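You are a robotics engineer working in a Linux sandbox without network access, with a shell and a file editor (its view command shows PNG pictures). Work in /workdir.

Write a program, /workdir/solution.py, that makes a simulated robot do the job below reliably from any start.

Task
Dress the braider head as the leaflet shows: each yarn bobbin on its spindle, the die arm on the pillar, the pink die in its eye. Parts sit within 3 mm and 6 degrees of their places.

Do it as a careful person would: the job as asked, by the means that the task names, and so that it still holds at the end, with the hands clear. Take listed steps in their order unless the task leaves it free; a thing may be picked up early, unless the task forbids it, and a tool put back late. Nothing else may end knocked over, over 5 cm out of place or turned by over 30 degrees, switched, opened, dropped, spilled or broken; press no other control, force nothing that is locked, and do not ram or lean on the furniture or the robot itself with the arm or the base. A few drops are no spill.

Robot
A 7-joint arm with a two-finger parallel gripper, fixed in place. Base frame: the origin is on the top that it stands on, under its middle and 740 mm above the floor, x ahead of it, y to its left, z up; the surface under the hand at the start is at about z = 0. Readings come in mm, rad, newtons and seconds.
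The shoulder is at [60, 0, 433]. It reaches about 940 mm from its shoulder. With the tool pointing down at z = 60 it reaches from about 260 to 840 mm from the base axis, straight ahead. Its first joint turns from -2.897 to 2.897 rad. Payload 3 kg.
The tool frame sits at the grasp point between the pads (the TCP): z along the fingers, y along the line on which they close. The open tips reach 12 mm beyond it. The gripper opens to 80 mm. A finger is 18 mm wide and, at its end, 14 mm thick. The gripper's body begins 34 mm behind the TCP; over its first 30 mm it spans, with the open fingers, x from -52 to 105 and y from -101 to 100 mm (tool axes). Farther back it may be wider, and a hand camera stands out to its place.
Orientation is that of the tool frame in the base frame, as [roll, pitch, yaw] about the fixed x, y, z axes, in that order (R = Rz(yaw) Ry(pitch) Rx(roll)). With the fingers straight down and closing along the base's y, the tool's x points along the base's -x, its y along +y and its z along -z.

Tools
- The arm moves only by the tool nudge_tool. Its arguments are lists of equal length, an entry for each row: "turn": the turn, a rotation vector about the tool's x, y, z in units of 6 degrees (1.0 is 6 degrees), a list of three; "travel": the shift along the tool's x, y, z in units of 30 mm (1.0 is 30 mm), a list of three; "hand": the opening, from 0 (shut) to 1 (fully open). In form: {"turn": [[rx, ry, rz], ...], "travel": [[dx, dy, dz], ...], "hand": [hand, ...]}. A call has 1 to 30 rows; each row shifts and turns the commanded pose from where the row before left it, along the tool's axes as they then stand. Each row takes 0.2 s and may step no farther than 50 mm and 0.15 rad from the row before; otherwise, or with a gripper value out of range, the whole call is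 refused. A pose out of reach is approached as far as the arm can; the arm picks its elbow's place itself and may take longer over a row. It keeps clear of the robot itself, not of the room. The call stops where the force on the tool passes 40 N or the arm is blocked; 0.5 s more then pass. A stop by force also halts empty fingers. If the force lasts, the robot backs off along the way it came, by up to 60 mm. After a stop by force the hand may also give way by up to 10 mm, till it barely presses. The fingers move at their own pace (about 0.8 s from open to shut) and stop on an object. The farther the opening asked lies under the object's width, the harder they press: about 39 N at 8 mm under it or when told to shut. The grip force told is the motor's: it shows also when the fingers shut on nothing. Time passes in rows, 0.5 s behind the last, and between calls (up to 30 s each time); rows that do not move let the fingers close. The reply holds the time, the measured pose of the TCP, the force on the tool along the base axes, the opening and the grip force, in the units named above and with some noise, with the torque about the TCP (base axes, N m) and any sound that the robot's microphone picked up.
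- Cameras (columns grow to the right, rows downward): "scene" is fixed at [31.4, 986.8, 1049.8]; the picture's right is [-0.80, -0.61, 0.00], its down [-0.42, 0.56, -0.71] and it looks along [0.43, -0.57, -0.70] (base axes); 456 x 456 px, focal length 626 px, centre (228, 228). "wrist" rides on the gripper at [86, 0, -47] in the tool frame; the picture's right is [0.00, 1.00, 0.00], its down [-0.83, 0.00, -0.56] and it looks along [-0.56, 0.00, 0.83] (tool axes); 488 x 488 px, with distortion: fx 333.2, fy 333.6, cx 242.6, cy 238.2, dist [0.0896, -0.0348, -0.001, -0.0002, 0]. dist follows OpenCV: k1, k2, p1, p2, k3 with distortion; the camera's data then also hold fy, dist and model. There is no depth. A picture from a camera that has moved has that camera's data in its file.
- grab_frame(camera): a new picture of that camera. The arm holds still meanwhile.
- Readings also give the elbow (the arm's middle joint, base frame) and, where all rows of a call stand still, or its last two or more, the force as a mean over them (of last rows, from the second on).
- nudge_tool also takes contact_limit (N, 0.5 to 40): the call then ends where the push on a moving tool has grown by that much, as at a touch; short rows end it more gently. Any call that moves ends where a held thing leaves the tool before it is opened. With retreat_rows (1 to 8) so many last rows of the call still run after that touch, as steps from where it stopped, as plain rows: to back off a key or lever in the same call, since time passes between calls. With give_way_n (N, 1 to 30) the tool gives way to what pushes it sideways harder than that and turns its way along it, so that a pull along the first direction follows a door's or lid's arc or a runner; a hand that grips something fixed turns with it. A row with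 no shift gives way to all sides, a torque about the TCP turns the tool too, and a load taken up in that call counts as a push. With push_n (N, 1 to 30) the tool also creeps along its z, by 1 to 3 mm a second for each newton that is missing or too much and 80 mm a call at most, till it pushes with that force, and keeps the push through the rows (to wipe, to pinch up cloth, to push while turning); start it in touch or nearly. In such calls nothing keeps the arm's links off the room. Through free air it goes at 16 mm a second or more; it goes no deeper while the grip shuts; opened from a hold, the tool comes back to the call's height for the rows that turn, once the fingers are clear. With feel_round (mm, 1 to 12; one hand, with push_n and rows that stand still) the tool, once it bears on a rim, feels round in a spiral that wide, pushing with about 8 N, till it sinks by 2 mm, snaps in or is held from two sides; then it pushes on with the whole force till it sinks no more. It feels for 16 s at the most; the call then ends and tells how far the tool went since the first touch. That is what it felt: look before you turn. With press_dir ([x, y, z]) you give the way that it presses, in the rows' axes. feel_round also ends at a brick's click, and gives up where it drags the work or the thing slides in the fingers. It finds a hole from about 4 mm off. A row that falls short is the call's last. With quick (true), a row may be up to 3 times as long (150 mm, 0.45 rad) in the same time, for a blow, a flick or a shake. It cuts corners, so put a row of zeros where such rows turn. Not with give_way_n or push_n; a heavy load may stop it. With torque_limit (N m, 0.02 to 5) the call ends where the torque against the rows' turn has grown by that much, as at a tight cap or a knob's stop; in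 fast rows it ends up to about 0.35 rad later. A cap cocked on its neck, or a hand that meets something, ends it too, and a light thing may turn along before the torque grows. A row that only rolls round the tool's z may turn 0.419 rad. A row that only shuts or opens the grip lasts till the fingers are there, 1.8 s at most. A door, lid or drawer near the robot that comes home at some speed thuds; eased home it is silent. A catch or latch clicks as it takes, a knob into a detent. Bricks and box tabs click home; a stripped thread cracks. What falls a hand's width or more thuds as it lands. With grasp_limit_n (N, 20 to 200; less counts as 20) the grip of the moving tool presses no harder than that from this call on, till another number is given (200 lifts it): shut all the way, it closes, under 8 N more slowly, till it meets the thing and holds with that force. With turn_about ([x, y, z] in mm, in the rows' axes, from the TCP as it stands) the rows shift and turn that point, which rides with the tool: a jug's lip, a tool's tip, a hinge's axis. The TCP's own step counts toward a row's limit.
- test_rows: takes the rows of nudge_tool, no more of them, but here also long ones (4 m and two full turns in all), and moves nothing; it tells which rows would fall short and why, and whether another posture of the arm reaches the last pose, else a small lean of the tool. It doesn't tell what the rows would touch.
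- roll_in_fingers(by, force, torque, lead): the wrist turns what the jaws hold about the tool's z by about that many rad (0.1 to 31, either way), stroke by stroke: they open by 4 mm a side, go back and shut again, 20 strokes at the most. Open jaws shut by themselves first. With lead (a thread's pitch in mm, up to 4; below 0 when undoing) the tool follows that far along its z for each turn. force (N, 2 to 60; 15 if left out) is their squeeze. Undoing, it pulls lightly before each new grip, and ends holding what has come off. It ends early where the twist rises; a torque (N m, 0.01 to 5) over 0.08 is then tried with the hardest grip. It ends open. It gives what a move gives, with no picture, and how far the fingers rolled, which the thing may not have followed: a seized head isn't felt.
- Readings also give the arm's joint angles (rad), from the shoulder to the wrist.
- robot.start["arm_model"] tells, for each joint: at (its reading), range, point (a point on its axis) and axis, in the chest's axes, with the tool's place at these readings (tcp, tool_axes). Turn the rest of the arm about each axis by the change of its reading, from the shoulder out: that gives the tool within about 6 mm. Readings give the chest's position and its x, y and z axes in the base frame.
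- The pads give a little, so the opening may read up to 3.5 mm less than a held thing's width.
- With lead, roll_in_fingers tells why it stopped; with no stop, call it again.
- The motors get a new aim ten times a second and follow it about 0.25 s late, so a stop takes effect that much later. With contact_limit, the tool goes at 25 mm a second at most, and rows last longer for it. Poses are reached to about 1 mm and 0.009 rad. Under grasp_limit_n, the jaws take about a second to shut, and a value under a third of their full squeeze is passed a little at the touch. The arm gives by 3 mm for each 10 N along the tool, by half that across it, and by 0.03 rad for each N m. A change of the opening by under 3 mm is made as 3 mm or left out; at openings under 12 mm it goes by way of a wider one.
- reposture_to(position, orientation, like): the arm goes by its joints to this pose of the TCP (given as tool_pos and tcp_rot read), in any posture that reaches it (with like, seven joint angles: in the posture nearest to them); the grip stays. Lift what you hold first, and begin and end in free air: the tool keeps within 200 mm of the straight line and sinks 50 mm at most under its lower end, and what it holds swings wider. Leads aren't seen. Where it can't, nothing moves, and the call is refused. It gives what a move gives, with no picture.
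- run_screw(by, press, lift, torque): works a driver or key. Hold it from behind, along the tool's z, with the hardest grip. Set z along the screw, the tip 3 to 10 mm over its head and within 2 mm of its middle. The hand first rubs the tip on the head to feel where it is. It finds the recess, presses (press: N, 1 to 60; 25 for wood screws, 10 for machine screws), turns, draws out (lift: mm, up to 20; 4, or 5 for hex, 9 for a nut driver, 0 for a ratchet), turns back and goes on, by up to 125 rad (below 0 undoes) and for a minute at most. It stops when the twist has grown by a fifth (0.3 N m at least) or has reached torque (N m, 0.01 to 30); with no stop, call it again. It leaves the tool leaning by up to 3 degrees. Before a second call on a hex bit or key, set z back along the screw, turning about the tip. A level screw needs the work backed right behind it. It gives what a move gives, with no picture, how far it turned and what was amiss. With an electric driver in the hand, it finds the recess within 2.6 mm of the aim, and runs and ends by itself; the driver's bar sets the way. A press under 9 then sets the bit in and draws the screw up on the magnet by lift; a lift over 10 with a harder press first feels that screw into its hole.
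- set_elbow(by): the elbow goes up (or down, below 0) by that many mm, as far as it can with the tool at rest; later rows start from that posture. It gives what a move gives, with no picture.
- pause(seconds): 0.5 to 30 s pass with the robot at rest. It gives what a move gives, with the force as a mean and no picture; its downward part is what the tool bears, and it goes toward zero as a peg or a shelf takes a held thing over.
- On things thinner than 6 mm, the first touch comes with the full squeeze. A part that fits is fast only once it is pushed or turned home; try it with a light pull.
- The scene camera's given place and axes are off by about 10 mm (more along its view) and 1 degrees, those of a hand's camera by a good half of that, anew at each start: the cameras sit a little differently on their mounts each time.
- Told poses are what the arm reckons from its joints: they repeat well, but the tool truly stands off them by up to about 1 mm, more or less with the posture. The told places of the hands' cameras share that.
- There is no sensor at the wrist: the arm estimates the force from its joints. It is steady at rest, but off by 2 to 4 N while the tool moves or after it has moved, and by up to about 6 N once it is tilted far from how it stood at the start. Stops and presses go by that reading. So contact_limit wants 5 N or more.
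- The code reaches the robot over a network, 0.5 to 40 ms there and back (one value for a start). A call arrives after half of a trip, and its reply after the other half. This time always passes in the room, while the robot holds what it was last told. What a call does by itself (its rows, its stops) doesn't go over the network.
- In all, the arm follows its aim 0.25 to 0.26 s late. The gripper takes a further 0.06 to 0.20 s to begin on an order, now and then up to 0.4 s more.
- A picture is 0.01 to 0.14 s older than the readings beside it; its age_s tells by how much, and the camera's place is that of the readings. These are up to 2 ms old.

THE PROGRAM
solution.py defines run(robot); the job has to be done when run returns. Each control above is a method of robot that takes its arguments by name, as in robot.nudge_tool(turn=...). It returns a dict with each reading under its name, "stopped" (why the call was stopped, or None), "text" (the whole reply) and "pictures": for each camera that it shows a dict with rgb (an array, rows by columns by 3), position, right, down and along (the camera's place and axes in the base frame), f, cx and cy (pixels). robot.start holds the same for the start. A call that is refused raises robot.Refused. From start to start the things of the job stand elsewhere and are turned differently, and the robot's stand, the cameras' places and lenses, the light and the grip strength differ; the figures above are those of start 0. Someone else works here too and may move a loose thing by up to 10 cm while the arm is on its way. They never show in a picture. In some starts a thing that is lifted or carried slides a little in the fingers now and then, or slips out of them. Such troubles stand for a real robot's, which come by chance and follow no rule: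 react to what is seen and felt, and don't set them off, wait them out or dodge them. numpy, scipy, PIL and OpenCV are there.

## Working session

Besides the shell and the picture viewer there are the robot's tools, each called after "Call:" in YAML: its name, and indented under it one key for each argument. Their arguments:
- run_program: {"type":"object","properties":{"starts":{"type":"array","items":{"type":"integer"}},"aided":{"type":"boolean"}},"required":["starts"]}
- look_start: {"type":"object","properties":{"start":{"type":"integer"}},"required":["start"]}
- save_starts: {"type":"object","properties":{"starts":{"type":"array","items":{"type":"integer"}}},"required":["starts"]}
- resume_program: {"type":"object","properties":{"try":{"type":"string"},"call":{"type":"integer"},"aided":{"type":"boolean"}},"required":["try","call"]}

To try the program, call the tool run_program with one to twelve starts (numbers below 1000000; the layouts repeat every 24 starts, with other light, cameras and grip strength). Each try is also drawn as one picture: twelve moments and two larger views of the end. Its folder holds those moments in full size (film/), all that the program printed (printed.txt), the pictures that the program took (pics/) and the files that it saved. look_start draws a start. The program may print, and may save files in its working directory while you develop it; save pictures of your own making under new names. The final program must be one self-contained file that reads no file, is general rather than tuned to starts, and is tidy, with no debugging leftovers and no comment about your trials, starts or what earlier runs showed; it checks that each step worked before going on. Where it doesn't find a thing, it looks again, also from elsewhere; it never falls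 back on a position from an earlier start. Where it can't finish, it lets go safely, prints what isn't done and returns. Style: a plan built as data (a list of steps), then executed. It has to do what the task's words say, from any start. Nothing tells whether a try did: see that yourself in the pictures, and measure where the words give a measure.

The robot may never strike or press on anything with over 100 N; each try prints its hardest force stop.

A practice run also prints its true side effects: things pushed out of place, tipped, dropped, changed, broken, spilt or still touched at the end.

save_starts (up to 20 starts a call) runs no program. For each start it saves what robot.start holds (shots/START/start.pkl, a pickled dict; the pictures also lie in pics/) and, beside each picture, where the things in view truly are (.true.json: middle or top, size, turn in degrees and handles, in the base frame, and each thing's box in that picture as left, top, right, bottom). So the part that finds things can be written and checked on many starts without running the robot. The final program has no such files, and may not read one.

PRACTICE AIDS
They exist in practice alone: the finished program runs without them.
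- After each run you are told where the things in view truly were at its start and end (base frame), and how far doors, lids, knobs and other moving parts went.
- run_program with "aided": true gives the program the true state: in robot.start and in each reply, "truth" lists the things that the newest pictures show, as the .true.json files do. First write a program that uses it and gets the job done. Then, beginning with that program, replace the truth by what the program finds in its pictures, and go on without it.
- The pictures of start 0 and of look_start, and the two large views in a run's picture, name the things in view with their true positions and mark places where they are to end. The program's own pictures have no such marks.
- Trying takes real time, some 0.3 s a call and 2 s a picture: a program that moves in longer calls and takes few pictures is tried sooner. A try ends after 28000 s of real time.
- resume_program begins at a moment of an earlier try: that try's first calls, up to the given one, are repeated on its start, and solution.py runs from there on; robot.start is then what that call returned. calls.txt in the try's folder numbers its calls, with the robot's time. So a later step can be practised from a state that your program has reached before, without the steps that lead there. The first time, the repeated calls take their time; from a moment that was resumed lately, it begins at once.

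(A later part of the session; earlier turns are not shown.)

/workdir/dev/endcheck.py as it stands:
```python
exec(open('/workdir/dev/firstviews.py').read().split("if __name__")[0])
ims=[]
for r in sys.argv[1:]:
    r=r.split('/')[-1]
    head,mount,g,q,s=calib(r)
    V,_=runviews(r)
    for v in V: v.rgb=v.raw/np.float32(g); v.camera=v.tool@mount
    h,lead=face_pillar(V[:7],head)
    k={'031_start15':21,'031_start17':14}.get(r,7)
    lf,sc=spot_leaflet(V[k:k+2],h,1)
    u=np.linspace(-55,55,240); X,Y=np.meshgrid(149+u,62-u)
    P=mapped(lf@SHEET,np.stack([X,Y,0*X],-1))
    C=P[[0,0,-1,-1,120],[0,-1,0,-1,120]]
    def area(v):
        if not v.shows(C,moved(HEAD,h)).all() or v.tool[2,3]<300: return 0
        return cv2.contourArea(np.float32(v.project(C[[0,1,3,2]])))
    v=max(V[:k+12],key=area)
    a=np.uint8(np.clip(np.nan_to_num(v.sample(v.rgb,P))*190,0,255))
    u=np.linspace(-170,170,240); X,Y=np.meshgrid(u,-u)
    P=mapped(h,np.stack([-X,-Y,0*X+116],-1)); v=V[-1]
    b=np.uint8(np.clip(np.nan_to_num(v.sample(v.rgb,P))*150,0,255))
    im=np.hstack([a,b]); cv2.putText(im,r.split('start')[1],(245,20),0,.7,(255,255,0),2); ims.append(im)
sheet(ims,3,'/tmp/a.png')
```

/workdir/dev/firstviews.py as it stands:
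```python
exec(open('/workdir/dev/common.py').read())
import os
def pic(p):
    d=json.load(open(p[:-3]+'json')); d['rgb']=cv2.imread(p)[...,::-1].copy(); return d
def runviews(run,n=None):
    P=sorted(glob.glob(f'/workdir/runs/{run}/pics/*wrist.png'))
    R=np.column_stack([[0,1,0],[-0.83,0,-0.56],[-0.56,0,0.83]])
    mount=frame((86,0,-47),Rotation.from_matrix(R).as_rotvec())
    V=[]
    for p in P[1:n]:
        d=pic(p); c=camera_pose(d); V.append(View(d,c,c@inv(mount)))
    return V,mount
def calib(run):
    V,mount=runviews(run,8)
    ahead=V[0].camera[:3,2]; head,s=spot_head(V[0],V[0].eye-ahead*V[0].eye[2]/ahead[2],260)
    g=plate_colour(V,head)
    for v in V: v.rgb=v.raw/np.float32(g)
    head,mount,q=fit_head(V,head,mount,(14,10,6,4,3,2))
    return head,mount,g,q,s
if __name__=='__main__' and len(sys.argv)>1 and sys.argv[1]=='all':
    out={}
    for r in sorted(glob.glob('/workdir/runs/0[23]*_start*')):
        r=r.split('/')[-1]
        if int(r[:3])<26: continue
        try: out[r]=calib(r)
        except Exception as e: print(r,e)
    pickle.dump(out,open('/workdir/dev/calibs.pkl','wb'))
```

Call:
run_program:
  starts: [60,61,62,63,64,65,66,67,68,69,70,71]

```text
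start 60: the program ran to its end; ended at 510 s after 335 calls; force stops 0; side effects: none; picture: runs/035_start60/film.png
truly, at the start (base frame, mm): yarn bobbin middle [392.0, -25.0, 35.0], turned -135.0 degrees; yarn bobbin middle [607.0, -280.0, 35.0], turned -152.0 degrees; yarn bobbin middle [570.0, -197.0, 35.0], turned 56.0 degrees; yarn bobbin middle [712.0, -349.0, 35.0], turned 31.0 degrees; yarn bobbin middle [432.0, -97.0, 35.0], turned 113.0 degrees; yarn bobbin middle [602.0, -501.0, 35.0], turned 24.0 degrees; yarn bobbin middle [548.0, -367.0, 35.0], turned 120.0 degrees; yarn bobbin middle [200.0, -192.0, 35.0], turned -163.0 degrees; die arm middle [232.0, 54.0, 12.0], turned -114.0 degrees; braiding die middle [469.0, -50.0, 14.0], turned -48.0 degrees
truly, at the end (base frame, mm): yarn bobbin middle [323.0, -213.0, 81.0], turned -136.0 degrees; yarn bobbin middle [486.0, -213.0, 81.0], turned -107.0 degrees; yarn bobbin middle [439.0, -165.0, 81.0], turned 26.0 degrees; yarn bobbin middle [370.0, -165.0, 81.0], turned 27.0 degrees; yarn bobbin middle [486.0, -279.0, 81.0], turned 113.0 degrees; yarn bobbin middle [438.0, -328.0, 81.0], turned 24.0 degrees; yarn bobbin middle [371.0, -328.0, 81.0], turned 105.0 degrees; yarn bobbin middle [323.0, -280.0, 81.0], turned -26.0 degrees; die arm middle [353.0, -298.0, 146.0], turned 135.0 degrees; braiding die middle [404.0, -246.0, 144.0], turned -79.0 degrees; braider leaflet middle [357.0, -610.0, 133.0], turned 137.0 degrees

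start 61: the program ran to its end; ended at 542 s after 342 calls; force stops 0; side effects: none; picture: runs/035_start61/film.png
truly, at the start (base frame, mm): yarn bobbin middle [720.0, 133.0, 35.0], turned 22.0 degrees; yarn bobbin middle [635.0, 272.0, 35.0], turned 129.0 degrees; yarn bobbin middle [662.0, 340.0, 35.0], turned -70.0 degrees; yarn bobbin middle [747.0, 278.0, 35.0], turned 150.0 degrees; yarn bobbin middle [359.0, 354.0, 35.0], turned 45.0 degrees; yarn bobbin middle [847.0, 167.0, 35.0], turned 61.0 degrees; yarn bobbin middle [738.0, 370.0, 35.0], turned -136.0 degrees; yarn bobbin middle [267.0, 261.0, 35.0], turned 14.0 degrees; die arm middle [266.0, 137.0, 12.0], turned 35.0 degrees; braiding die middle [269.0, 317.0, 14.0], turned -108.0 degrees
truly, at the end (base frame, mm): yarn bobbin middle [542.0, 246.0, 81.0], turned 37.0 degrees; yarn bobbin middle [493.0, 294.0, 81.0], turned 128.0 degrees; yarn bobbin middle [427.0, 293.0, 81.0], turned -101.0 degrees; yarn bobbin middle [542.0, 178.0, 81.0], turned 148.0 degrees; yarn bobbin middle [378.0, 178.0, 81.0], turned 0.0 degrees; yarn bobbin middle [426.0, 130.0, 81.0], turned 31.0 degrees; yarn bobbin middle [494.0, 130.0, 81.0], turned -46.0 degrees; yarn bobbin middle [378.0, 246.0, 81.0], turned 45.0 degrees; die arm middle [460.0, 139.0, 146.0], turned -180.0 degrees; braiding die middle [460.0, 212.0, 144.0], turned -137.0 degrees

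start 62: the program ran to its end; ended at 533 s after 341 calls; force stops 0; side effects: none; picture: runs/035_start62/film.png
truly, at the start (base frame, mm): yarn bobbin middle [278.0, -15.0, 35.0], turned 153.0 degrees; yarn bobbin middle [255.0, 70.0, 35.0], turned 1.0 degrees; yarn bobbin middle [595.0, 315.0, 35.0], turned -176.0 degrees; yarn bobbin middle [225.0, 162.0, 35.0], turned 125.0 degrees; yarn bobbin middle [542.0, 451.0, 35.0], turned -104.0 degrees; yarn bobbin middle [219.0, -92.0, 35.0], turned 161.0 degrees; yarn bobbin middle [372.0, 50.0, 35.0], turned 132.0 degrees; yarn bobbin middle [741.0, 442.0, 35.0], turned -141.0 degrees; die arm middle [479.0, 527.0, 12.0], turned 113.0 degrees; braiding die middle [534.0, 181.0, 14.0], turned -4.0 degrees
truly, at the end (base frame, mm): yarn bobbin middle [356.0, 221.0, 81.0], turned 123.0 degrees; yarn bobbin middle [308.0, 269.0, 81.0], turned 60.0 degrees; yarn bobbin middle [472.0, 268.0, 81.0], turned -176.0 degrees; yarn bobbin middle [357.0, 383.0, 81.0], turned 127.0 degrees; yarn bobbin middle [424.0, 384.0, 81.0], turned -104.0 degrees; yarn bobbin middle [424.0, 222.0, 81.0], turned 176.0 degrees; yarn bobbin middle [309.0, 337.0, 81.0], turned 132.0 degrees; yarn bobbin middle [472.0, 337.0, 81.0], turned 117.0 degrees; die arm middle [338.0, 355.0, 146.0], turned 45.0 degrees; braiding die middle [390.0, 302.0, 144.0], turned 14.0 degrees

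start 63: the program ran to its end; ended at 681 s after 422 calls; force stops 0; side effects: none; picture: runs/035_start63/film.png
truly, at the start (base frame, mm): yarn bobbin middle [585.0, 338.0, 35.0], turned -162.0 degrees; yarn bobbin middle [777.0, 331.0, 35.0], turned 108.0 degrees; yarn bobbin middle [464.0, 358.0, 35.0], turned 1.0 degrees; yarn bobbin middle [673.0, 191.0, 35.0], turned -161.0 degrees; yarn bobbin middle [211.0, 297.0, 35.0], turned 30.0 degrees; yarn bobbin middle [518.0, 367.0, 35.0], turned 28.0 degrees; yarn bobbin middle [893.0, 233.0, 35.0], turned 60.0 degrees; yarn bobbin middle [407.0, 379.0, 35.0], turned 179.0 degrees; die arm middle [260.0, 84.0, 12.0], turned 130.0 degrees; braiding die middle [283.0, 294.0, 14.0], turned 21.0 degrees
truly, at the end (base frame, mm): yarn bobbin middle [541.0, 246.0, 81.0], turned 94.0 degrees; yarn bobbin middle [541.0, 178.0, 81.0], turned 108.0 degrees; yarn bobbin middle [427.0, 294.0, 81.0], turned 60.0 degrees; yarn bobbin middle [427.0, 131.0, 81.0], turned -161.0 degrees; yarn bobbin middle [378.0, 178.0, 81.0], turned 0.0 degrees; yarn bobbin middle [494.0, 294.0, 81.0], turned 3.0 degrees; yarn bobbin middle [494.0, 131.0, 81.0], turned 151.0 degrees; yarn bobbin middle [378.0, 245.0, 81.0], turned 163.0 degrees; die arm middle [460.0, 139.0, 146.0], turned -180.0 degrees; braiding die middle [460.0, 212.0, 144.0], turned -9.0 degrees

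start 64: the program ran to its end; ended at 523 s after 341 calls; force stops 0; side effects: none; picture: runs/035_start64/film.png
truly, at the start (base frame, mm): yarn bobbin middle [769.0, -435.0, 35.0], turned 76.0 degrees; yarn bobbin middle [678.0, -332.0, 35.0], turned 1.0 degrees; yarn bobbin middle [294.0, 102.0, 35.0], turned 27.0 degrees; yarn bobbin middle [653.0, -425.0, 35.0], turned 162.0 degrees; yarn bobbin middle [415.0, 45.0, 35.0], turned -6.0 degrees; yarn bobbin middle [742.0, -174.0, 35.0], turned -15.0 degrees; yarn bobbin middle [603.0, -280.0, 35.0], turned 55.0 degrees; yarn bobbin middle [524.0, 12.0, 35.0], turned -93.0 degrees; die arm middle [318.0, -46.0, 12.0], turned 115.0 degrees; braiding die middle [316.0, 182.0, 14.0], turned -86.0 degrees
truly, at the end (base frame, mm): yarn bobbin middle [556.0, -209.0, 81.0], turned -13.0 degrees; yarn bobbin middle [509.0, -257.0, 81.0], turned 2.0 degrees; yarn bobbin middle [510.0, -94.0, 81.0], turned -33.0 degrees; yarn bobbin middle [394.0, -209.0, 81.0], turned 162.0 degrees; yarn bobbin middle [393.0, -142.0, 81.0], turned -36.0 degrees; yarn bobbin middle [556.0, -142.0, 81.0], turned -16.0 degrees; yarn bobbin middle [442.0, -257.0, 81.0], turned 55.0 degrees; yarn bobbin middle [441.0, -94.0, 81.0], turned -120.0 degrees; die arm middle [423.0, -228.0, 146.0], turned 135.0 degrees; braiding die middle [475.0, -176.0, 144.0], turned -150.0 degrees

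start 65: the program ran to its end; ended at 568 s after 361 calls; force stops 0; side effects: none; picture: runs/035_start65/film.png
truly, at the start (base frame, mm): yarn bobbin middle [116.0, -702.0, 35.0], turned -146.0 degrees; yarn bobbin middle [364.0, -599.0, 35.0], turned -113.0 degrees; yarn bobbin middle [251.0, -385.0, 35.0], turned 85.0 degrees; yarn bobbin middle [282.0, -628.0, 35.0], turned -150.0 degrees; yarn bobbin middle [247.0, -326.0, 35.0], turned -98.0 degrees; yarn bobbin middle [248.0, -804.0, 35.0], turned 4.0 degrees; yarn bobbin middle [197.0, -732.0, 35.0], turned 57.0 degrees; yarn bobbin middle [310.0, -364.0, 35.0], turned -72.0 degrees; die arm middle [149.0, -235.0, 12.0], turned -23.0 degrees; braiding die middle [261.0, -173.0, 14.0], turned -102.0 degrees
truly, at the end (base frame, mm): yarn bobbin middle [195.0, -591.0, 81.0], turned -131.0 degrees; yarn bobbin middle [244.0, -543.0, 81.0], turned -128.0 degrees; yarn bobbin middle [243.0, -477.0, 81.0], turned 69.0 degrees; yarn bobbin middle [81.0, -477.0, 81.0], turned -30.0 degrees; yarn bobbin middle [128.0, -428.0, 81.0], turned -98.0 degrees; yarn bobbin middle [128.0, -592.0, 81.0], turned -131.0 degrees; yarn bobbin middle [80.0, -544.0, 81.0], turned 54.0 degrees; yarn bobbin middle [195.0, -429.0, 81.0], turned -102.0 degrees; die arm middle [88.0, -510.0, 146.0], turned 90.0 degrees; braiding die middle [162.0, -510.0, 144.0], turned -147.0 degrees; braider leaflet middle [-64.0, -813.0, 133.0], turned 103.0 degrees
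Setback at the spindle 8: the blue bobbin is no longer where it was

start 66: the program ran to its end; ended at 591 s after 378 calls; force stops 0; side effects: none; picture: runs/035_start66/film.png
truly, at the start (base frame, mm): yarn bobbin middle [278.0, -573.0, 35.0], turned 5.0 degrees; yarn bobbin middle [182.0, -762.0, 35.0], turned 100.0 degrees; yarn bobbin middle [15.0, -231.0, 35.0], turned -119.0 degrees; yarn bobbin middle [122.0, -587.0, 35.0], turned 123.0 degrees; yarn bobbin middle [264.0, -135.0, 35.0], turned 141.0 degrees; yarn bobbin middle [272.0, -822.0, 35.0], turned -57.0 degrees; yarn bobbin middle [224.0, -678.0, 35.0], turned -95.0 degrees; yarn bobbin middle [270.0, -68.0, 35.0], turned 74.0 degrees; die arm middle [330.0, -324.0, 12.0], turned 165.0 degrees; braiding die middle [223.0, -235.0, 14.0], turned -172.0 degrees
truly, at the end (base frame, mm): yarn bobbin middle [195.0, -492.0, 81.0], turned 2.0 degrees; yarn bobbin middle [129.0, -492.0, 81.0], turned 100.0 degrees; yarn bobbin middle [81.0, -444.0, 81.0], turned -91.0 degrees; yarn bobbin middle [81.0, -377.0, 81.0], turned -42.0 degrees; yarn bobbin middle [129.0, -329.0, 81.0], turned 141.0 degrees; yarn bobbin middle [243.0, -444.0, 81.0], turned -85.0 degrees; yarn bobbin middle [243.0, -376.0, 81.0], turned -80.0 degrees; yarn bobbin middle [196.0, -329.0, 81.0], turned 29.0 degrees; die arm middle [88.0, -410.0, 146.0], turned 90.0 degrees; braiding die middle [162.0, -410.0, 144.0], turned 153.0 degrees
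Setback at the spindle 5: stopped in row 16: the held thing left the tool; the commanded pose is now the measured one

start 67: the program ran to its end; ended at 552 s after 366 calls; force stops 0; side effects: none; picture: runs/035_start67/film.png
truly, at the start (base frame, mm): yarn bobbin middle [436.0, -636.0, 35.0], turned -99.0 degrees; yarn bobbin middle [394.0, -707.0, 35.0], turned -102.0 degrees; yarn bobbin middle [282.0, 40.0, 35.0], turned 41.0 degrees; yarn bobbin middle [358.0, -236.0, 35.0], turned -80.0 degrees; yarn bobbin middle [40.0, -272.0, 35.0], turned -119.0 degrees; yarn bobbin middle [252.0, -635.0, 35.0], turned 28.0 degrees; yarn bobbin middle [438.0, -503.0, 35.0], turned -178.0 degrees; yarn bobbin middle [159.0, -302.0, 35.0], turned -22.0 degrees; die arm middle [348.0, -142.0, 12.0], turned 105.0 degrees; braiding die middle [201.0, -247.0, 14.0], turned 82.0 degrees
truly, at the end (base frame, mm): yarn bobbin middle [296.0, -492.0, 81.0], turned -142.0 degrees; yarn bobbin middle [343.0, -444.0, 81.0], turned -126.0 degrees; yarn bobbin middle [181.0, -444.0, 81.0], turned -48.0 degrees; yarn bobbin middle [296.0, -328.0, 81.0], turned -46.0 degrees; yarn bobbin middle [229.0, -329.0, 81.0], turned -74.0 degrees; yarn bobbin middle [229.0, -491.0, 81.0], turned 33.0 degrees; yarn bobbin middle [344.0, -376.0, 81.0], turned -176.0 degrees; yarn bobbin middle [181.0, -376.0, 81.0], turned -96.0 degrees; die arm middle [188.0, -410.0, 146.0], turned 90.0 degrees; braiding die middle [262.0, -410.0, 144.0], turned 85.0 degrees
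Setback at the spindle 6: the red bobbin is no longer where it was

start 68: the program ran to its end; ended at 535 s after 340 calls; force stops 0; side effects: none; picture: runs/035_start68/film.png
truly, at the start (base frame, mm): yarn bobbin middle [607.0, -134.0, 35.0], turned -131.0 degrees; yarn bobbin middle [587.0, -487.0, 35.0], turned -26.0 degrees; yarn bobbin middle [505.0, -91.0, 35.0], turned -89.0 degrees; yarn bobbin middle [661.0, -334.0, 35.0], turned 64.0 degrees; yarn bobbin middle [272.0, 72.0, 35.0], turned 175.0 degrees; yarn bobbin middle [766.0, -403.0, 35.0], turned -154.0 degrees; yarn bobbin middle [722.0, -489.0, 35.0], turned 66.0 degrees; yarn bobbin middle [374.0, 17.0, 35.0], turned 169.0 degrees; die arm middle [238.0, -159.0, 12.0], turned -170.0 degrees; braiding die middle [407.0, -109.0, 14.0], turned -52.0 degrees
truly, at the end (base frame, mm): yarn bobbin middle [557.0, -280.0, 81.0], turned 19.0 degrees; yarn bobbin middle [394.0, -280.0, 81.0], turned -26.0 degrees; yarn bobbin middle [509.0, -164.0, 81.0], turned -104.0 degrees; yarn bobbin middle [557.0, -213.0, 81.0], turned 51.0 degrees; yarn bobbin middle [394.0, -212.0, 81.0], turned 40.0 degrees; yarn bobbin middle [508.0, -327.0, 81.0], turned 71.0 degrees; yarn bobbin middle [442.0, -328.0, 81.0], turned -129.0 degrees; yarn bobbin middle [441.0, -165.0, 81.0], turned 142.0 degrees; die arm middle [423.0, -298.0, 146.0], turned 135.0 degrees; braiding die middle [475.0, -246.0, 144.0], turned -127.0 degrees; braider leaflet middle [367.0, -559.0, 133.0], turned 152.0 degrees

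start 69: the program ran to its end; ended at 530 s after 343 calls; force stops 0; side effects: none; picture: runs/035_start69/film.png
truly, at the start (base frame, mm): yarn bobbin middle [711.0, 372.0, 35.0], turned 20.0 degrees; yarn bobbin middle [781.0, 357.0, 35.0], turned 75.0 degrees; yarn bobbin middle [154.0, 329.0, 35.0], turned -149.0 degrees; yarn bobbin middle [680.0, 300.0, 35.0], turned -100.0 degrees; yarn bobbin middle [313.0, 295.0, 35.0], turned -63.0 degrees; yarn bobbin middle [639.0, 211.0, 35.0], turned -48.0 degrees; yarn bobbin middle [714.0, 154.0, 35.0], turned -119.0 degrees; yarn bobbin middle [76.0, 375.0, 35.0], turned -10.0 degrees; die arm middle [280.0, 23.0, 12.0], turned 11.0 degrees; braiding die middle [316.0, 391.0, 14.0], turned 18.0 degrees
truly, at the end (base frame, mm): yarn bobbin middle [541.0, 246.0, 81.0], turned 80.0 degrees; yarn bobbin middle [493.0, 294.0, 81.0], turned 31.0 degrees; yarn bobbin middle [426.0, 293.0, 81.0], turned 166.0 degrees; yarn bobbin middle [426.0, 131.0, 81.0], turned -99.0 degrees; yarn bobbin middle [379.0, 178.0, 81.0], turned -48.0 degrees; yarn bobbin middle [541.0, 178.0, 81.0], turned -152.0 degrees; yarn bobbin middle [494.0, 131.0, 81.0], turned -119.0 degrees; yarn bobbin middle [379.0, 246.0, 81.0], turned -56.0 degrees; die arm middle [460.0, 138.0, 146.0], turned -180.0 degrees; braiding die middle [460.0, 212.0, 144.0], turned -12.0 degrees

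start 70: the program ran to its end; ended at 523 s after 345 calls; force stops 0; side effects: none; picture: runs/035_start70/film.png
truly, at the start (base frame, mm): yarn bobbin middle [570.0, 358.0, 35.0], turned 135.0 degrees; yarn bobbin middle [591.0, 96.0, 35.0], turned 150.0 degrees; yarn bobbin middle [283.0, 295.0, 35.0], turned 106.0 degrees; yarn bobbin middle [626.0, 184.0, 35.0], turned -69.0 degrees; yarn bobbin middle [390.0, 375.0, 35.0], turned -100.0 degrees; yarn bobbin middle [641.0, 268.0, 35.0], turned -127.0 degrees; yarn bobbin middle [867.0, 263.0, 35.0], turned 117.0 degrees; yarn bobbin middle [156.0, 336.0, 35.0], turned -118.0 degrees; die arm middle [297.0, 93.0, 12.0], turned 156.0 degrees; braiding die middle [214.0, 347.0, 14.0], turned 130.0 degrees
truly, at the end (base frame, mm): yarn bobbin middle [541.0, 246.0, 81.0], turned 121.0 degrees; yarn bobbin middle [426.0, 131.0, 81.0], turned -32.0 degrees; yarn bobbin middle [426.0, 294.0, 81.0], turned 91.0 degrees; yarn bobbin middle [541.0, 179.0, 81.0], turned -155.0 degrees; yarn bobbin middle [379.0, 178.0, 81.0], turned -130.0 degrees; yarn bobbin middle [494.0, 293.0, 81.0], turned -53.0 degrees; yarn bobbin middle [494.0, 131.0, 81.0], turned -78.0 degrees; yarn bobbin middle [378.0, 246.0, 81.0], turned -146.0 degrees; die arm middle [460.0, 139.0, 146.0], turned -180.0 degrees; braiding die middle [460.0, 212.0, 144.0], turned 83.0 degrees

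start 71: the program ran to its end; ended at 650 s after 402 calls; force stops 0; side effects: none; picture: runs/035_start71/film.png
truly, at the start (base frame, mm): yarn bobbin middle [354.0, -287.0, 35.0], turned -89.0 degrees; yarn bobbin middle [107.0, -627.0, 35.0], turned 33.0 degrees; yarn bobbin middle [333.0, -563.0, 35.0], turned -28.0 degrees; yarn bobbin middle [63.0, -470.0, 35.0], turned -6.0 degrees; yarn bobbin middle [272.0, -557.0, 35.0], turned 97.0 degrees; yarn bobbin middle [192.0, -824.0, 35.0], turned 174.0 degrees; yarn bobbin middle [280.0, -758.0, 35.0], turned 103.0 degrees; yarn bobbin middle [280.0, -142.0, 35.0], turned 45.0 degrees; die arm middle [19.0, -208.0, 12.0], turned -123.0 degrees; braiding die middle [364.0, -341.0, 14.0], turned 179.0 degrees; braider leaflet middle [-137.0, -581.0, 133.0], turned 85.0 degrees
truly, at the end (base frame, mm): yarn bobbin middle [179.0, -329.0, 81.0], turned -134.0 degrees; yarn bobbin middle [130.0, -377.0, 81.0], turned 35.0 degrees; yarn bobbin middle [294.0, -377.0, 81.0], turned -69.0 degrees; yarn bobbin middle [293.0, -444.0, 81.0], turned 13.0 degrees; yarn bobbin middle [246.0, -492.0, 81.0], turned 127.0 degrees; yarn bobbin middle [179.0, -491.0, 81.0], turned 39.0 degrees; yarn bobbin middle [131.0, -444.0, 81.0], turned -137.0 degrees; yarn bobbin middle [246.0, -329.0, 81.0], turned 18.0 degrees; die arm middle [138.0, -410.0, 146.0], turned 90.0 degrees; braiding die middle [212.0, -411.0, 144.0], turned 159.0 degrees
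Setback at the spindle 4: stopped in row 6: the held thing left the tool; the commanded pose is now the measured one
```

```bash
cd /workdir; cmp solution.py /tmp/final_v2.py && echo same; ls -d runs/035_*; time python3 dev/endcheck.py runs/035_start*
```

```text
same
runs/035_start60
runs/035_start61
runs/035_start62
runs/035_start63
runs/035_start64
runs/035_start65
runs/035_start66
runs/035_start67
runs/035_start68
runs/035_start69
runs/035_start70
runs/035_start71
real	0m30.096s
user	0m26.694s
sys	0m1.244s
```

View /tmp/a.png

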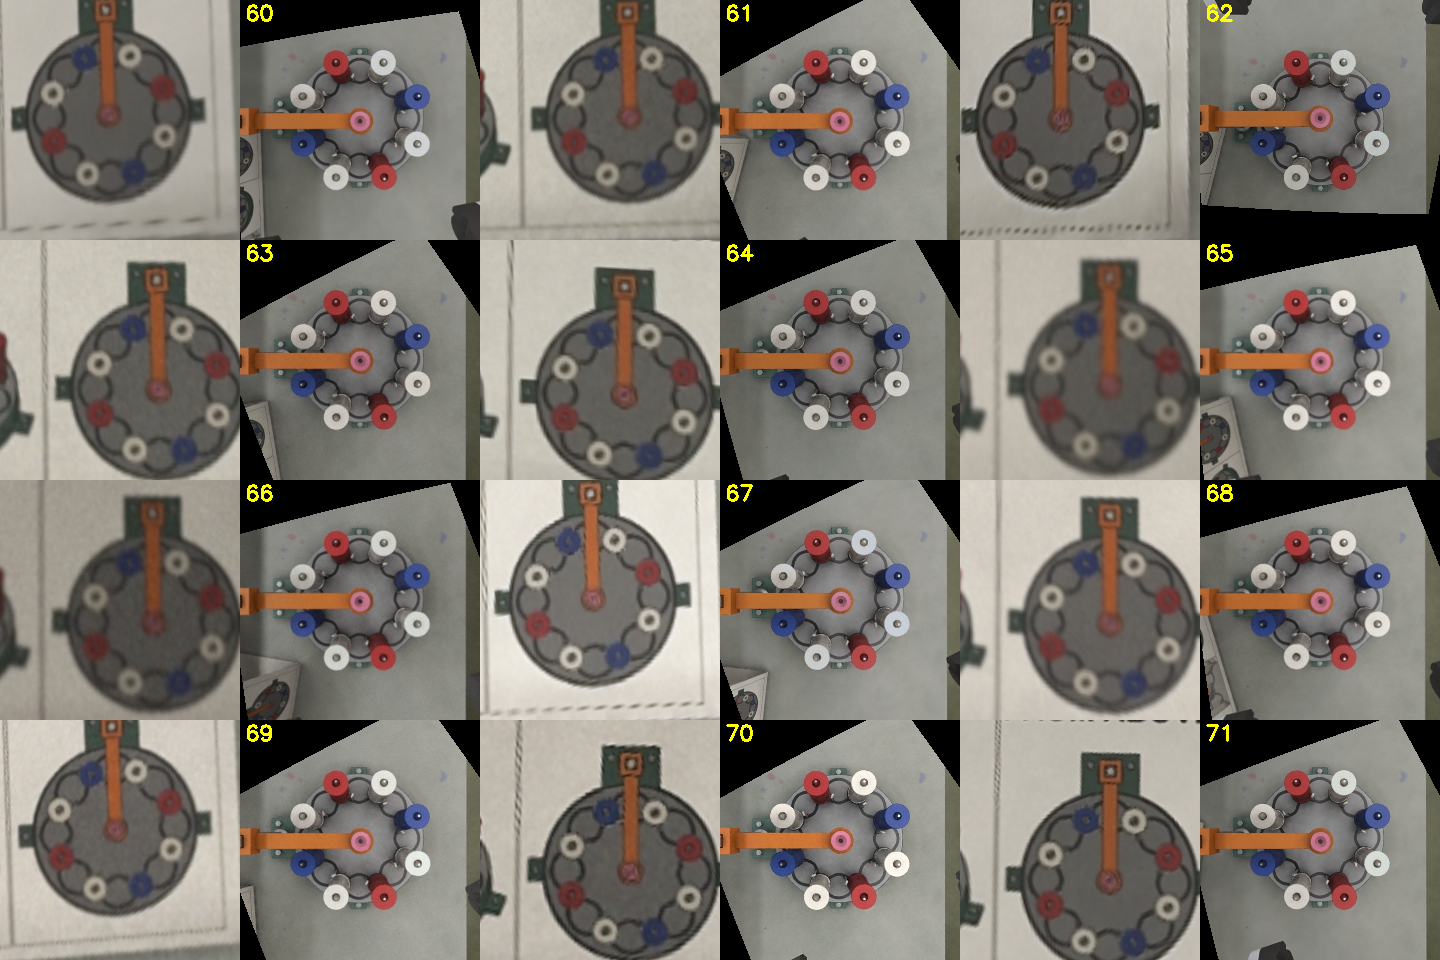

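Call:
run_program:
  starts: [168,169,170,171,172,173,174,175,176,177,178,179]

```text
start 168: the program ran to its end; ended at 631 s after 388 calls; force stops 0; side effects: none; picture: runs/036_start168/film.png
truly, at the start (base frame, mm): yarn bobbin middle [905.0, 156.0, 35.0], turned -1.0 degrees; yarn bobbin middle [638.0, 104.0, 35.0], turned 150.0 degrees; yarn bobbin middle [605.0, 218.0, 35.0], turned 27.0 degrees; yarn bobbin middle [725.0, 329.0, 35.0], turned -136.0 degrees; yarn bobbin middle [492.0, 325.0, 35.0], turned -171.0 degrees; yarn bobbin middle [778.0, 147.0, 35.0], turned -34.0 degrees; yarn bobbin middle [592.0, 291.0, 35.0], turned -97.0 degrees; yarn bobbin middle [277.0, 328.0, 35.0], turned -95.0 degrees; die arm middle [309.0, -48.0, 12.0], turned -8.0 degrees; braiding die middle [201.0, 175.0, 14.0], turned 7.0 degrees
truly, at the end (base frame, mm): yarn bobbin middle [491.0, 196.0, 81.0], turned 90.0 degrees; yarn bobbin middle [376.0, 80.0, 81.0], turned -180.0 degrees; yarn bobbin middle [444.0, 81.0, 81.0], turned 14.0 degrees; yarn bobbin middle [444.0, 244.0, 81.0], turned -136.0 degrees; yarn bobbin middle [328.0, 128.0, 81.0], turned -171.0 degrees; yarn bobbin middle [491.0, 128.0, 81.0], turned -36.0 degrees; yarn bobbin middle [377.0, 244.0, 81.0], turned -52.0 degrees; yarn bobbin middle [329.0, 195.0, 81.0], turned -112.0 degrees; die arm middle [410.0, 89.0, 146.0], turned 180.0 degrees; braiding die middle [410.0, 162.0, 144.0], turned -24.0 degrees

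start 169: the program ran to its end; ended at 561 s after 371 calls; force stops 0; side effects: none; picture: runs/036_start169/film.png
truly, at the start (base frame, mm): yarn bobbin middle [285.0, -726.0, 35.0], turned -52.0 degrees; yarn bobbin middle [293.0, -632.0, 35.0], turned 44.0 degrees; yarn bobbin middle [378.0, -311.0, 35.0], turned 82.0 degrees; yarn bobbin middle [403.0, -580.0, 35.0], turned -47.0 degrees; yarn bobbin middle [380.0, -210.0, 35.0], turned 53.0 degrees; yarn bobbin middle [377.0, -784.0, 35.0], turned 140.0 degrees; yarn bobbin middle [201.0, -770.0, 35.0], turned -129.0 degrees; yarn bobbin middle [376.0, -437.0, 35.0], turned -26.0 degrees; die arm middle [240.0, -168.0, 12.0], turned -114.0 degrees; braiding die middle [89.0, -272.0, 14.0], turned 143.0 degrees
truly, at the end (base frame, mm): yarn bobbin middle [246.0, -542.0, 81.0], turned -52.0 degrees; yarn bobbin middle [131.0, -426.0, 81.0], turned 16.0 degrees; yarn bobbin middle [293.0, -426.0, 81.0], turned 67.0 degrees; yarn bobbin middle [294.0, -494.0, 81.0], turned -47.0 degrees; yarn bobbin middle [179.0, -378.0, 81.0], turned 43.0 degrees; yarn bobbin middle [178.0, -541.0, 81.0], turned -6.0 degrees; yarn bobbin middle [130.0, -494.0, 81.0], turned -174.0 degrees; yarn bobbin middle [246.0, -378.0, 81.0], turned 78.0 degrees; die arm middle [138.0, -460.0, 146.0], turned 90.0 degrees; braiding die middle [212.0, -460.0, 144.0], turned -171.0 degrees; braider leaflet middle [-25.0, -664.0, 133.0], turned 101.0 degrees
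Setback at the spindle 2: the red bobbin is no longer where it was

start 170: the program ran to its end; ended at 576 s after 379 calls; force stops 0; side effects: none; picture: runs/036_start170/film.png
truly, at the start (base frame, mm): yarn bobbin middle [394.0, -788.0, 35.0], turned -122.0 degrees; yarn bobbin middle [237.0, -599.0, 35.0], turned -10.0 degrees; yarn bobbin middle [426.0, -406.0, 35.0], turned -77.0 degrees; yarn bobbin middle [314.0, -627.0, 35.0], turned -128.0 degrees; yarn bobbin middle [320.0, -18.0, 35.0], turned -61.0 degrees; yarn bobbin middle [189.0, -703.0, 35.0], turned 95.0 degrees; yarn bobbin middle [425.0, -673.0, 35.0], turned -10.0 degrees; yarn bobbin middle [379.0, -232.0, 35.0], turned 24.0 degrees; die arm middle [234.0, -132.0, 12.0], turned -110.0 degrees; braiding die middle [308.0, -254.0, 14.0], turned -51.0 degrees; braider leaflet middle [-22.0, -690.0, 133.0], turned 83.0 degrees
truly, at the end (base frame, mm): yarn bobbin middle [296.0, -492.0, 81.0], turned 68.0 degrees; yarn bobbin middle [228.0, -491.0, 81.0], turned 7.0 degrees; yarn bobbin middle [344.0, -377.0, 81.0], turned -123.0 degrees; yarn bobbin middle [343.0, -444.0, 81.0], turned -66.0 degrees; yarn bobbin middle [228.0, -328.0, 81.0], turned -105.0 degrees; yarn bobbin middle [181.0, -376.0, 81.0], turned 95.0 degrees; yarn bobbin middle [181.0, -444.0, 81.0], turned -29.0 degrees; yarn bobbin middle [296.0, -328.0, 81.0], turned 12.0 degrees; die arm middle [188.0, -410.0, 146.0], turned 90.0 degrees; braiding die middle [262.0, -410.0, 144.0], turned -66.0 degrees
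Setback at the spindle 6: stopped in row 6: the held thing left the tool; the commanded pose is now the measured one

start 171: the program ran to its end; ended at 528 s after 340 calls; force stops 0; side effects: none; picture: runs/036_start171/film.png
truly, at the start (base frame, mm): yarn bobbin middle [366.0, -215.0, 35.0], turned 93.0 degrees; yarn bobbin middle [568.0, -639.0, 35.0], turned -134.0 degrees; yarn bobbin middle [126.0, -353.0, 35.0], turned 52.0 degrees; yarn bobbin middle [641.0, -542.0, 35.0], turned -16.0 degrees; yarn bobbin middle [329.0, -139.0, 35.0], turned -44.0 degrees; yarn bobbin middle [486.0, -491.0, 35.0], turned 161.0 degrees; yarn bobbin middle [484.0, -699.0, 35.0], turned 49.0 degrees; yarn bobbin middle [235.0, -142.0, 35.0], turned -138.0 degrees; die arm middle [66.0, -284.0, 12.0], turned -20.0 degrees; braiding die middle [265.0, -52.0, 14.0], turned -157.0 degrees
truly, at the end (base frame, mm): yarn bobbin middle [415.0, -422.0, 81.0], turned 78.0 degrees; yarn bobbin middle [252.0, -421.0, 81.0], turned -150.0 degrees; yarn bobbin middle [368.0, -307.0, 81.0], turned 126.0 degrees; yarn bobbin middle [415.0, -354.0, 81.0], turned -46.0 degrees; yarn bobbin middle [252.0, -354.0, 81.0], turned -119.0 degrees; yarn bobbin middle [368.0, -469.0, 81.0], turned 148.0 degrees; yarn bobbin middle [300.0, -469.0, 81.0], turned -101.0 degrees; yarn bobbin middle [300.0, -307.0, 81.0], turned -125.0 degrees; die arm middle [282.0, -440.0, 146.0], turned 135.0 degrees; braiding die middle [334.0, -388.0, 144.0], turned 158.0 degrees; braider leaflet middle [326.0, -799.0, 133.0], turned 138.0 degrees

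start 172: the program ran to its end; ended at 578 s after 367 calls; force stops 0; side effects: none; picture: runs/036_start172/film.png
truly, at the start (base frame, mm): yarn bobbin middle [710.0, 113.0, 35.0], turned 43.0 degrees; yarn bobbin middle [624.0, 308.0, 35.0], turned 157.0 degrees; yarn bobbin middle [231.0, 277.0, 35.0], turned 60.0 degrees; yarn bobbin middle [805.0, 114.0, 35.0], turned 54.0 degrees; yarn bobbin middle [291.0, 124.0, 35.0], turned -149.0 degrees; yarn bobbin middle [675.0, 238.0, 35.0], turned -124.0 degrees; yarn bobbin middle [804.0, 190.0, 35.0], turned 112.0 degrees; yarn bobbin middle [447.0, 322.0, 35.0], turned -22.0 degrees; die arm middle [340.0, 10.0, 12.0], turned -79.0 degrees; braiding die middle [359.0, 152.0, 14.0], turned -161.0 degrees; braider leaflet middle [709.0, -111.0, 133.0], turned -164.0 degrees
truly, at the end (base frame, mm): yarn bobbin middle [592.0, 196.0, 81.0], turned 73.0 degrees; yarn bobbin middle [544.0, 243.0, 81.0], turned 82.0 degrees; yarn bobbin middle [477.0, 243.0, 81.0], turned 30.0 degrees; yarn bobbin middle [591.0, 128.0, 81.0], turned 57.0 degrees; yarn bobbin middle [428.0, 129.0, 81.0], turned -149.0 degrees; yarn bobbin middle [476.0, 82.0, 81.0], turned -139.0 degrees; yarn bobbin middle [543.0, 81.0, 81.0], turned 76.0 degrees; yarn bobbin middle [428.0, 195.0, 81.0], turned -41.0 degrees; die arm middle [510.0, 89.0, 146.0], turned -180.0 degrees; braiding die middle [510.0, 162.0, 144.0], turned -161.0 degrees; braider leaflet middle [709.0, -111.0, 133.0], turned -164.0 degrees

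start 173: the program ran to its end; ended at 617 s after 395 calls; force stops 0; side effects: none; picture: runs/036_start173/film.png
truly, at the start (base frame, mm): yarn bobbin middle [623.0, -377.0, 35.0], turned 132.0 degrees; yarn bobbin middle [619.0, -507.0, 35.0], turned 37.0 degrees; yarn bobbin middle [343.0, -118.0, 35.0], turned 45.0 degrees; yarn bobbin middle [661.0, -450.0, 35.0], turned 17.0 degrees; yarn bobbin middle [266.0, 37.0, 35.0], turned -143.0 degrees; yarn bobbin middle [532.0, -464.0, 35.0], turned -97.0 degrees; yarn bobbin middle [731.0, -437.0, 35.0], turned 43.0 degrees; yarn bobbin middle [386.0, -20.0, 35.0], turned -38.0 degrees; die arm middle [552.0, -143.0, 12.0], turned 35.0 degrees; braiding die middle [275.0, -167.0, 14.0], turned -138.0 degrees
truly, at the end (base frame, mm): yarn bobbin middle [521.0, -315.0, 81.0], turned 87.0 degrees; yarn bobbin middle [473.0, -363.0, 81.0], turned 37.0 degrees; yarn bobbin middle [474.0, -201.0, 81.0], turned 30.0 degrees; yarn bobbin middle [521.0, -249.0, 81.0], turned 34.0 degrees; yarn bobbin middle [359.0, -248.0, 81.0], turned 82.0 degrees; yarn bobbin middle [359.0, -315.0, 81.0], turned -83.0 degrees; yarn bobbin middle [406.0, -362.0, 81.0], turned 148.0 degrees; yarn bobbin middle [406.0, -201.0, 81.0], turned -69.0 degrees; die arm middle [388.0, -333.0, 146.0], turned 135.0 degrees; braiding die middle [439.0, -282.0, 144.0], turned -138.0 degrees
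Setback at the pillar: stopped in row 6: the held thing left the tool; the commanded pose is now the measured one
Setback at the pillar: the die arm is no longer where it was

start 174: the program ran to its end; ended at 531 s after 341 calls; force stops 0; side effects: none; picture: runs/036_start174/film.png
truly, at the start (base frame, mm): yarn bobbin middle [599.0, 336.0, 35.0], turned 117.0 degrees; yarn bobbin middle [806.0, 259.0, 35.0], turned 13.0 degrees; yarn bobbin middle [358.0, 76.0, 35.0], turned 1.0 degrees; yarn bobbin middle [836.0, 339.0, 35.0], turned -171.0 degrees; yarn bobbin middle [295.0, 170.0, 35.0], turned 101.0 degrees; yarn bobbin middle [652.0, 155.0, 35.0], turned 135.0 degrees; yarn bobbin middle [707.0, 354.0, 35.0], turned -22.0 degrees; yarn bobbin middle [308.0, 256.0, 35.0], turned -7.0 degrees; die arm middle [390.0, 377.0, 12.0], turned -65.0 degrees; braiding die middle [256.0, 308.0, 14.0], turned -7.0 degrees; braider leaflet middle [623.0, -108.0, 133.0], turned -174.0 degrees
truly, at the end (base frame, mm): yarn bobbin middle [541.0, 245.0, 81.0], turned 117.0 degrees; yarn bobbin middle [541.0, 179.0, 81.0], turned -89.0 degrees; yarn bobbin middle [493.0, 130.0, 81.0], turned -44.0 degrees; yarn bobbin middle [494.0, 293.0, 81.0], turned 131.0 degrees; yarn bobbin middle [378.0, 178.0, 81.0], turned 86.0 degrees; yarn bobbin middle [426.0, 131.0, 81.0], turned 154.0 degrees; yarn bobbin middle [426.0, 293.0, 81.0], turned -13.0 degrees; yarn bobbin middle [378.0, 245.0, 81.0], turned -99.0 degrees; die arm middle [460.0, 139.0, 146.0], turned 180.0 degrees; braiding die middle [460.0, 212.0, 144.0], turned -37.0 degrees; braider leaflet middle [623.0, -108.0, 133.0], turned -174.0 degrees

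start 175: the program ran to its end; ended at 588 s after 371 calls; force stops 0; side effects: none; picture: runs/036_start175/film.png
truly, at the start (base frame, mm): yarn bobbin middle [416.0, 428.0, 35.0], turned 130.0 degrees; yarn bobbin middle [846.0, 338.0, 35.0], turned 32.0 degrees; yarn bobbin middle [319.0, 448.0, 35.0], turned 37.0 degrees; yarn bobbin middle [598.0, 200.0, 35.0], turned 92.0 degrees; yarn bobbin middle [34.0, 319.0, 35.0], turned 61.0 degrees; yarn bobbin middle [514.0, 415.0, 35.0], turned -159.0 degrees; yarn bobbin middle [591.0, 434.0, 35.0], turned -66.0 degrees; yarn bobbin middle [219.0, 459.0, 35.0], turned -67.0 degrees; die arm middle [190.0, 336.0, 12.0], turned 62.0 degrees; braiding die middle [243.0, 222.0, 14.0], turned -178.0 degrees
truly, at the end (base frame, mm): yarn bobbin middle [491.0, 296.0, 81.0], turned 114.0 degrees; yarn bobbin middle [492.0, 229.0, 81.0], turned -118.0 degrees; yarn bobbin middle [376.0, 344.0, 81.0], turned 37.0 degrees; yarn bobbin middle [376.0, 182.0, 81.0], turned 107.0 degrees; yarn bobbin middle [329.0, 229.0, 81.0], turned 16.0 degrees; yarn bobbin middle [444.0, 344.0, 81.0], turned 126.0 degrees; yarn bobbin middle [444.0, 181.0, 81.0], turned -81.0 degrees; yarn bobbin middle [328.0, 295.0, 81.0], turned -95.0 degrees; die arm middle [410.0, 189.0, 146.0], turned -180.0 degrees; braiding die middle [409.0, 262.0, 144.0], turned 166.0 degrees
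Setback at the spindle 3: the white bobbin is no longer where it was

start 176: the program ran to its end; ended at 609 s after 378 calls; force stops 0; side effects: none; picture: runs/036_start176/film.png
truly, at the start (base frame, mm): yarn bobbin middle [809.0, -394.0, 35.0], turned -159.0 degrees; yarn bobbin middle [630.0, -173.0, 35.0], turned 117.0 degrees; yarn bobbin middle [348.0, -31.0, 35.0], turned 101.0 degrees; yarn bobbin middle [743.0, -514.0, 35.0], turned 73.0 degrees; yarn bobbin middle [311.0, 153.0, 35.0], turned 128.0 degrees; yarn bobbin middle [438.0, -357.0, 35.0], turned -106.0 degrees; yarn bobbin middle [746.0, -317.0, 35.0], turned 133.0 degrees; yarn bobbin middle [274.0, 52.0, 35.0], turned 75.0 degrees; die arm middle [151.0, -200.0, 12.0], turned -30.0 degrees; braiding die middle [255.0, 107.0, 14.0], turned 138.0 degrees; braider leaflet middle [300.0, -601.0, 133.0], turned 132.0 degrees
truly, at the end (base frame, mm): yarn bobbin middle [485.0, -209.0, 81.0], turned 96.0 degrees; yarn bobbin middle [486.0, -142.0, 81.0], turned 117.0 degrees; yarn bobbin middle [438.0, -94.0, 81.0], turned 105.0 degrees; yarn bobbin middle [438.0, -256.0, 81.0], turned 132.0 degrees; yarn bobbin middle [323.0, -142.0, 81.0], turned 68.0 degrees; yarn bobbin middle [323.0, -209.0, 81.0], turned -165.0 degrees; yarn bobbin middle [371.0, -256.0, 81.0], turned -148.0 degrees; yarn bobbin middle [371.0, -94.0, 81.0], turned 42.0 degrees; die arm middle [352.0, -227.0, 146.0], turned 135.0 degrees; braiding die middle [404.0, -175.0, 144.0], turned 81.0 degrees

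start 177: the program ran to its end; ended at 732 s after 470 calls; force stops 0; side effects: none; picture: runs/036_start177/film.png
truly, at the start (base frame, mm): yarn bobbin middle [496.0, 135.0, 35.0], turned 144.0 degrees; yarn bobbin middle [595.0, 103.0, 35.0], turned 62.0 degrees; yarn bobbin middle [325.0, -3.0, 35.0], turned -80.0 degrees; yarn bobbin middle [914.0, 116.0, 35.0], turned -175.0 degrees; yarn bobbin middle [251.0, 119.0, 35.0], turned 152.0 degrees; yarn bobbin middle [807.0, -48.0, 35.0], turned -165.0 degrees; yarn bobbin middle [705.0, 34.0, 35.0], turned -130.0 degrees; yarn bobbin middle [314.0, -99.0, 35.0], turned -67.0 degrees; die arm middle [229.0, -153.0, 12.0], turned 12.0 degrees; braiding die middle [360.0, 123.0, 14.0], turned -16.0 degrees; braider leaflet middle [663.0, -352.0, 133.0], turned 177.0 degrees
truly, at the end (base frame, mm): yarn bobbin middle [591.0, -4.0, 81.0], turned 129.0 degrees; yarn bobbin middle [543.0, 44.0, 81.0], turned 110.0 degrees; yarn bobbin middle [477.0, 44.0, 81.0], turned -80.0 degrees; yarn bobbin middle [591.0, -71.0, 81.0], turned -79.0 degrees; yarn bobbin middle [429.0, -72.0, 81.0], turned 30.0 degrees; yarn bobbin middle [477.0, -119.0, 81.0], turned -158.0 degrees; yarn bobbin middle [544.0, -119.0, 81.0], turned -146.0 degrees; yarn bobbin middle [428.0, -4.0, 81.0], turned -19.0 degrees; die arm middle [510.0, -111.0, 146.0], turned -180.0 degrees; braiding die middle [510.0, -37.0, 144.0], turned -46.0 degrees; braider leaflet middle [663.0, -352.0, 133.0], turned 177.0 degrees
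Setback at the spindle 2: stopped in row 5: the held thing left the tool; the commanded pose is now the measured one
Setback at the spindle 1: stopped in row 16: the held thing left the tool; the commanded pose is now the measured one

start 178: the program ran to its end; ended at 550 s after 347 calls; force stops 0; side effects: none; picture: runs/036_start178/film.png
truly, at the start (base frame, mm): yarn bobbin middle [705.0, -349.0, 35.0], turned 124.0 degrees; yarn bobbin middle [612.0, -219.0, 35.0], turned -169.0 degrees; yarn bobbin middle [167.0, -272.0, 35.0], turned 47.0 degrees; yarn bobbin middle [679.0, -250.0, 35.0], turned -104.0 degrees; yarn bobbin middle [482.0, -30.0, 35.0], turned 3.0 degrees; yarn bobbin middle [430.0, -393.0, 35.0], turned -25.0 degrees; yarn bobbin middle [786.0, -348.0, 35.0], turned 42.0 degrees; yarn bobbin middle [345.0, 103.0, 35.0], turned 109.0 degrees; die arm middle [244.0, 46.0, 12.0], turned -106.0 degrees; braiding die middle [243.0, 196.0, 14.0], turned 128.0 degrees
truly, at the end (base frame, mm): yarn bobbin middle [521.0, -245.0, 81.0], turned 124.0 degrees; yarn bobbin middle [522.0, -177.0, 81.0], turned 132.0 degrees; yarn bobbin middle [406.0, -291.0, 81.0], turned 92.0 degrees; yarn bobbin middle [473.0, -291.0, 81.0], turned -118.0 degrees; yarn bobbin middle [358.0, -177.0, 81.0], turned -42.0 degrees; yarn bobbin middle [359.0, -244.0, 81.0], turned 155.0 degrees; yarn bobbin middle [474.0, -129.0, 81.0], turned 178.0 degrees; yarn bobbin middle [407.0, -129.0, 81.0], turned 65.0 degrees; die arm middle [388.0, -263.0, 146.0], turned 135.0 degrees; braiding die middle [440.0, -211.0, 144.0], turned 57.0 degrees; braider leaflet middle [304.0, -536.0, 133.0], turned 135.0 degrees

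start 179: the program ran to its end; ended at 630 s after 402 calls; force stops 0; side effects: none; picture: runs/036_start179/film.png
truly, at the start (base frame, mm): yarn bobbin middle [850.0, 314.0, 35.0], turned -16.0 degrees; yarn bobbin middle [750.0, 290.0, 35.0], turned 92.0 degrees; yarn bobbin middle [249.0, 312.0, 35.0], turned -67.0 degrees; yarn bobbin middle [620.0, 302.0, 35.0], turned 11.0 degrees; yarn bobbin middle [446.0, 325.0, 35.0], turned -160.0 degrees; yarn bobbin middle [680.0, 229.0, 35.0], turned 73.0 degrees; yarn bobbin middle [683.0, 129.0, 35.0], turned 41.0 degrees; yarn bobbin middle [296.0, 220.0, 35.0], turned 115.0 degrees; die arm middle [288.0, -2.0, 12.0], turned -81.0 degrees; braiding die middle [326.0, 295.0, 14.0], turned 145.0 degrees
truly, at the end (base frame, mm): yarn bobbin middle [592.0, 196.0, 81.0], turned 179.0 degrees; yarn bobbin middle [591.0, 128.0, 81.0], turned 173.0 degrees; yarn bobbin middle [477.0, 244.0, 81.0], turned -97.0 degrees; yarn bobbin middle [544.0, 244.0, 81.0], turned -64.0 degrees; yarn bobbin middle [428.0, 128.0, 81.0], turned 170.0 degrees; yarn bobbin middle [477.0, 81.0, 81.0], turned 57.0 degrees; yarn bobbin middle [544.0, 81.0, 81.0], turned 41.0 degrees; yarn bobbin middle [429.0, 196.0, 81.0], turned 102.0 degrees; die arm middle [510.0, 89.0, 146.0], turned -180.0 degrees; braiding die middle [510.0, 162.0, 144.0], turned 115.0 degrees
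Setback at the spindle 7: the white bobbin does not go on
```

```bash
cd /workdir; python3 dev/endcheck.py runs/036_start*; ls runs/036_start179 runs/036_start179/pics | head -20; head -5 runs/036_start179/calls.txt; wc -l runs/036_start179/calls.txt; grep -n -i -E "feel" runs/036_start179/calls.txt | cut -c1-250; cat runs/036_start179/printed.txt
```

```text
runs/036_start179:
calls.txt
film
film.png
pics
printed.txt
solution.py

runs/036_start179/pics:
000_scene.json
000_scene.png
000_wrist.json
000_wrist.png
003_wrist.json
003_wrist.png
007_wrist.json
007_wrist.png
011_wrist.json
011_wrist.png
014_wrist.json
1 2.5 s reposture_to
2 3.8 s nudge_tool
3 3.8 s grab_frame
4 5.2 s reposture_to
5 6.5 s nudge_tool
402 runs/036_start179/calls.txt
Setback at the spindle 7: the white bobbin does not go on
```

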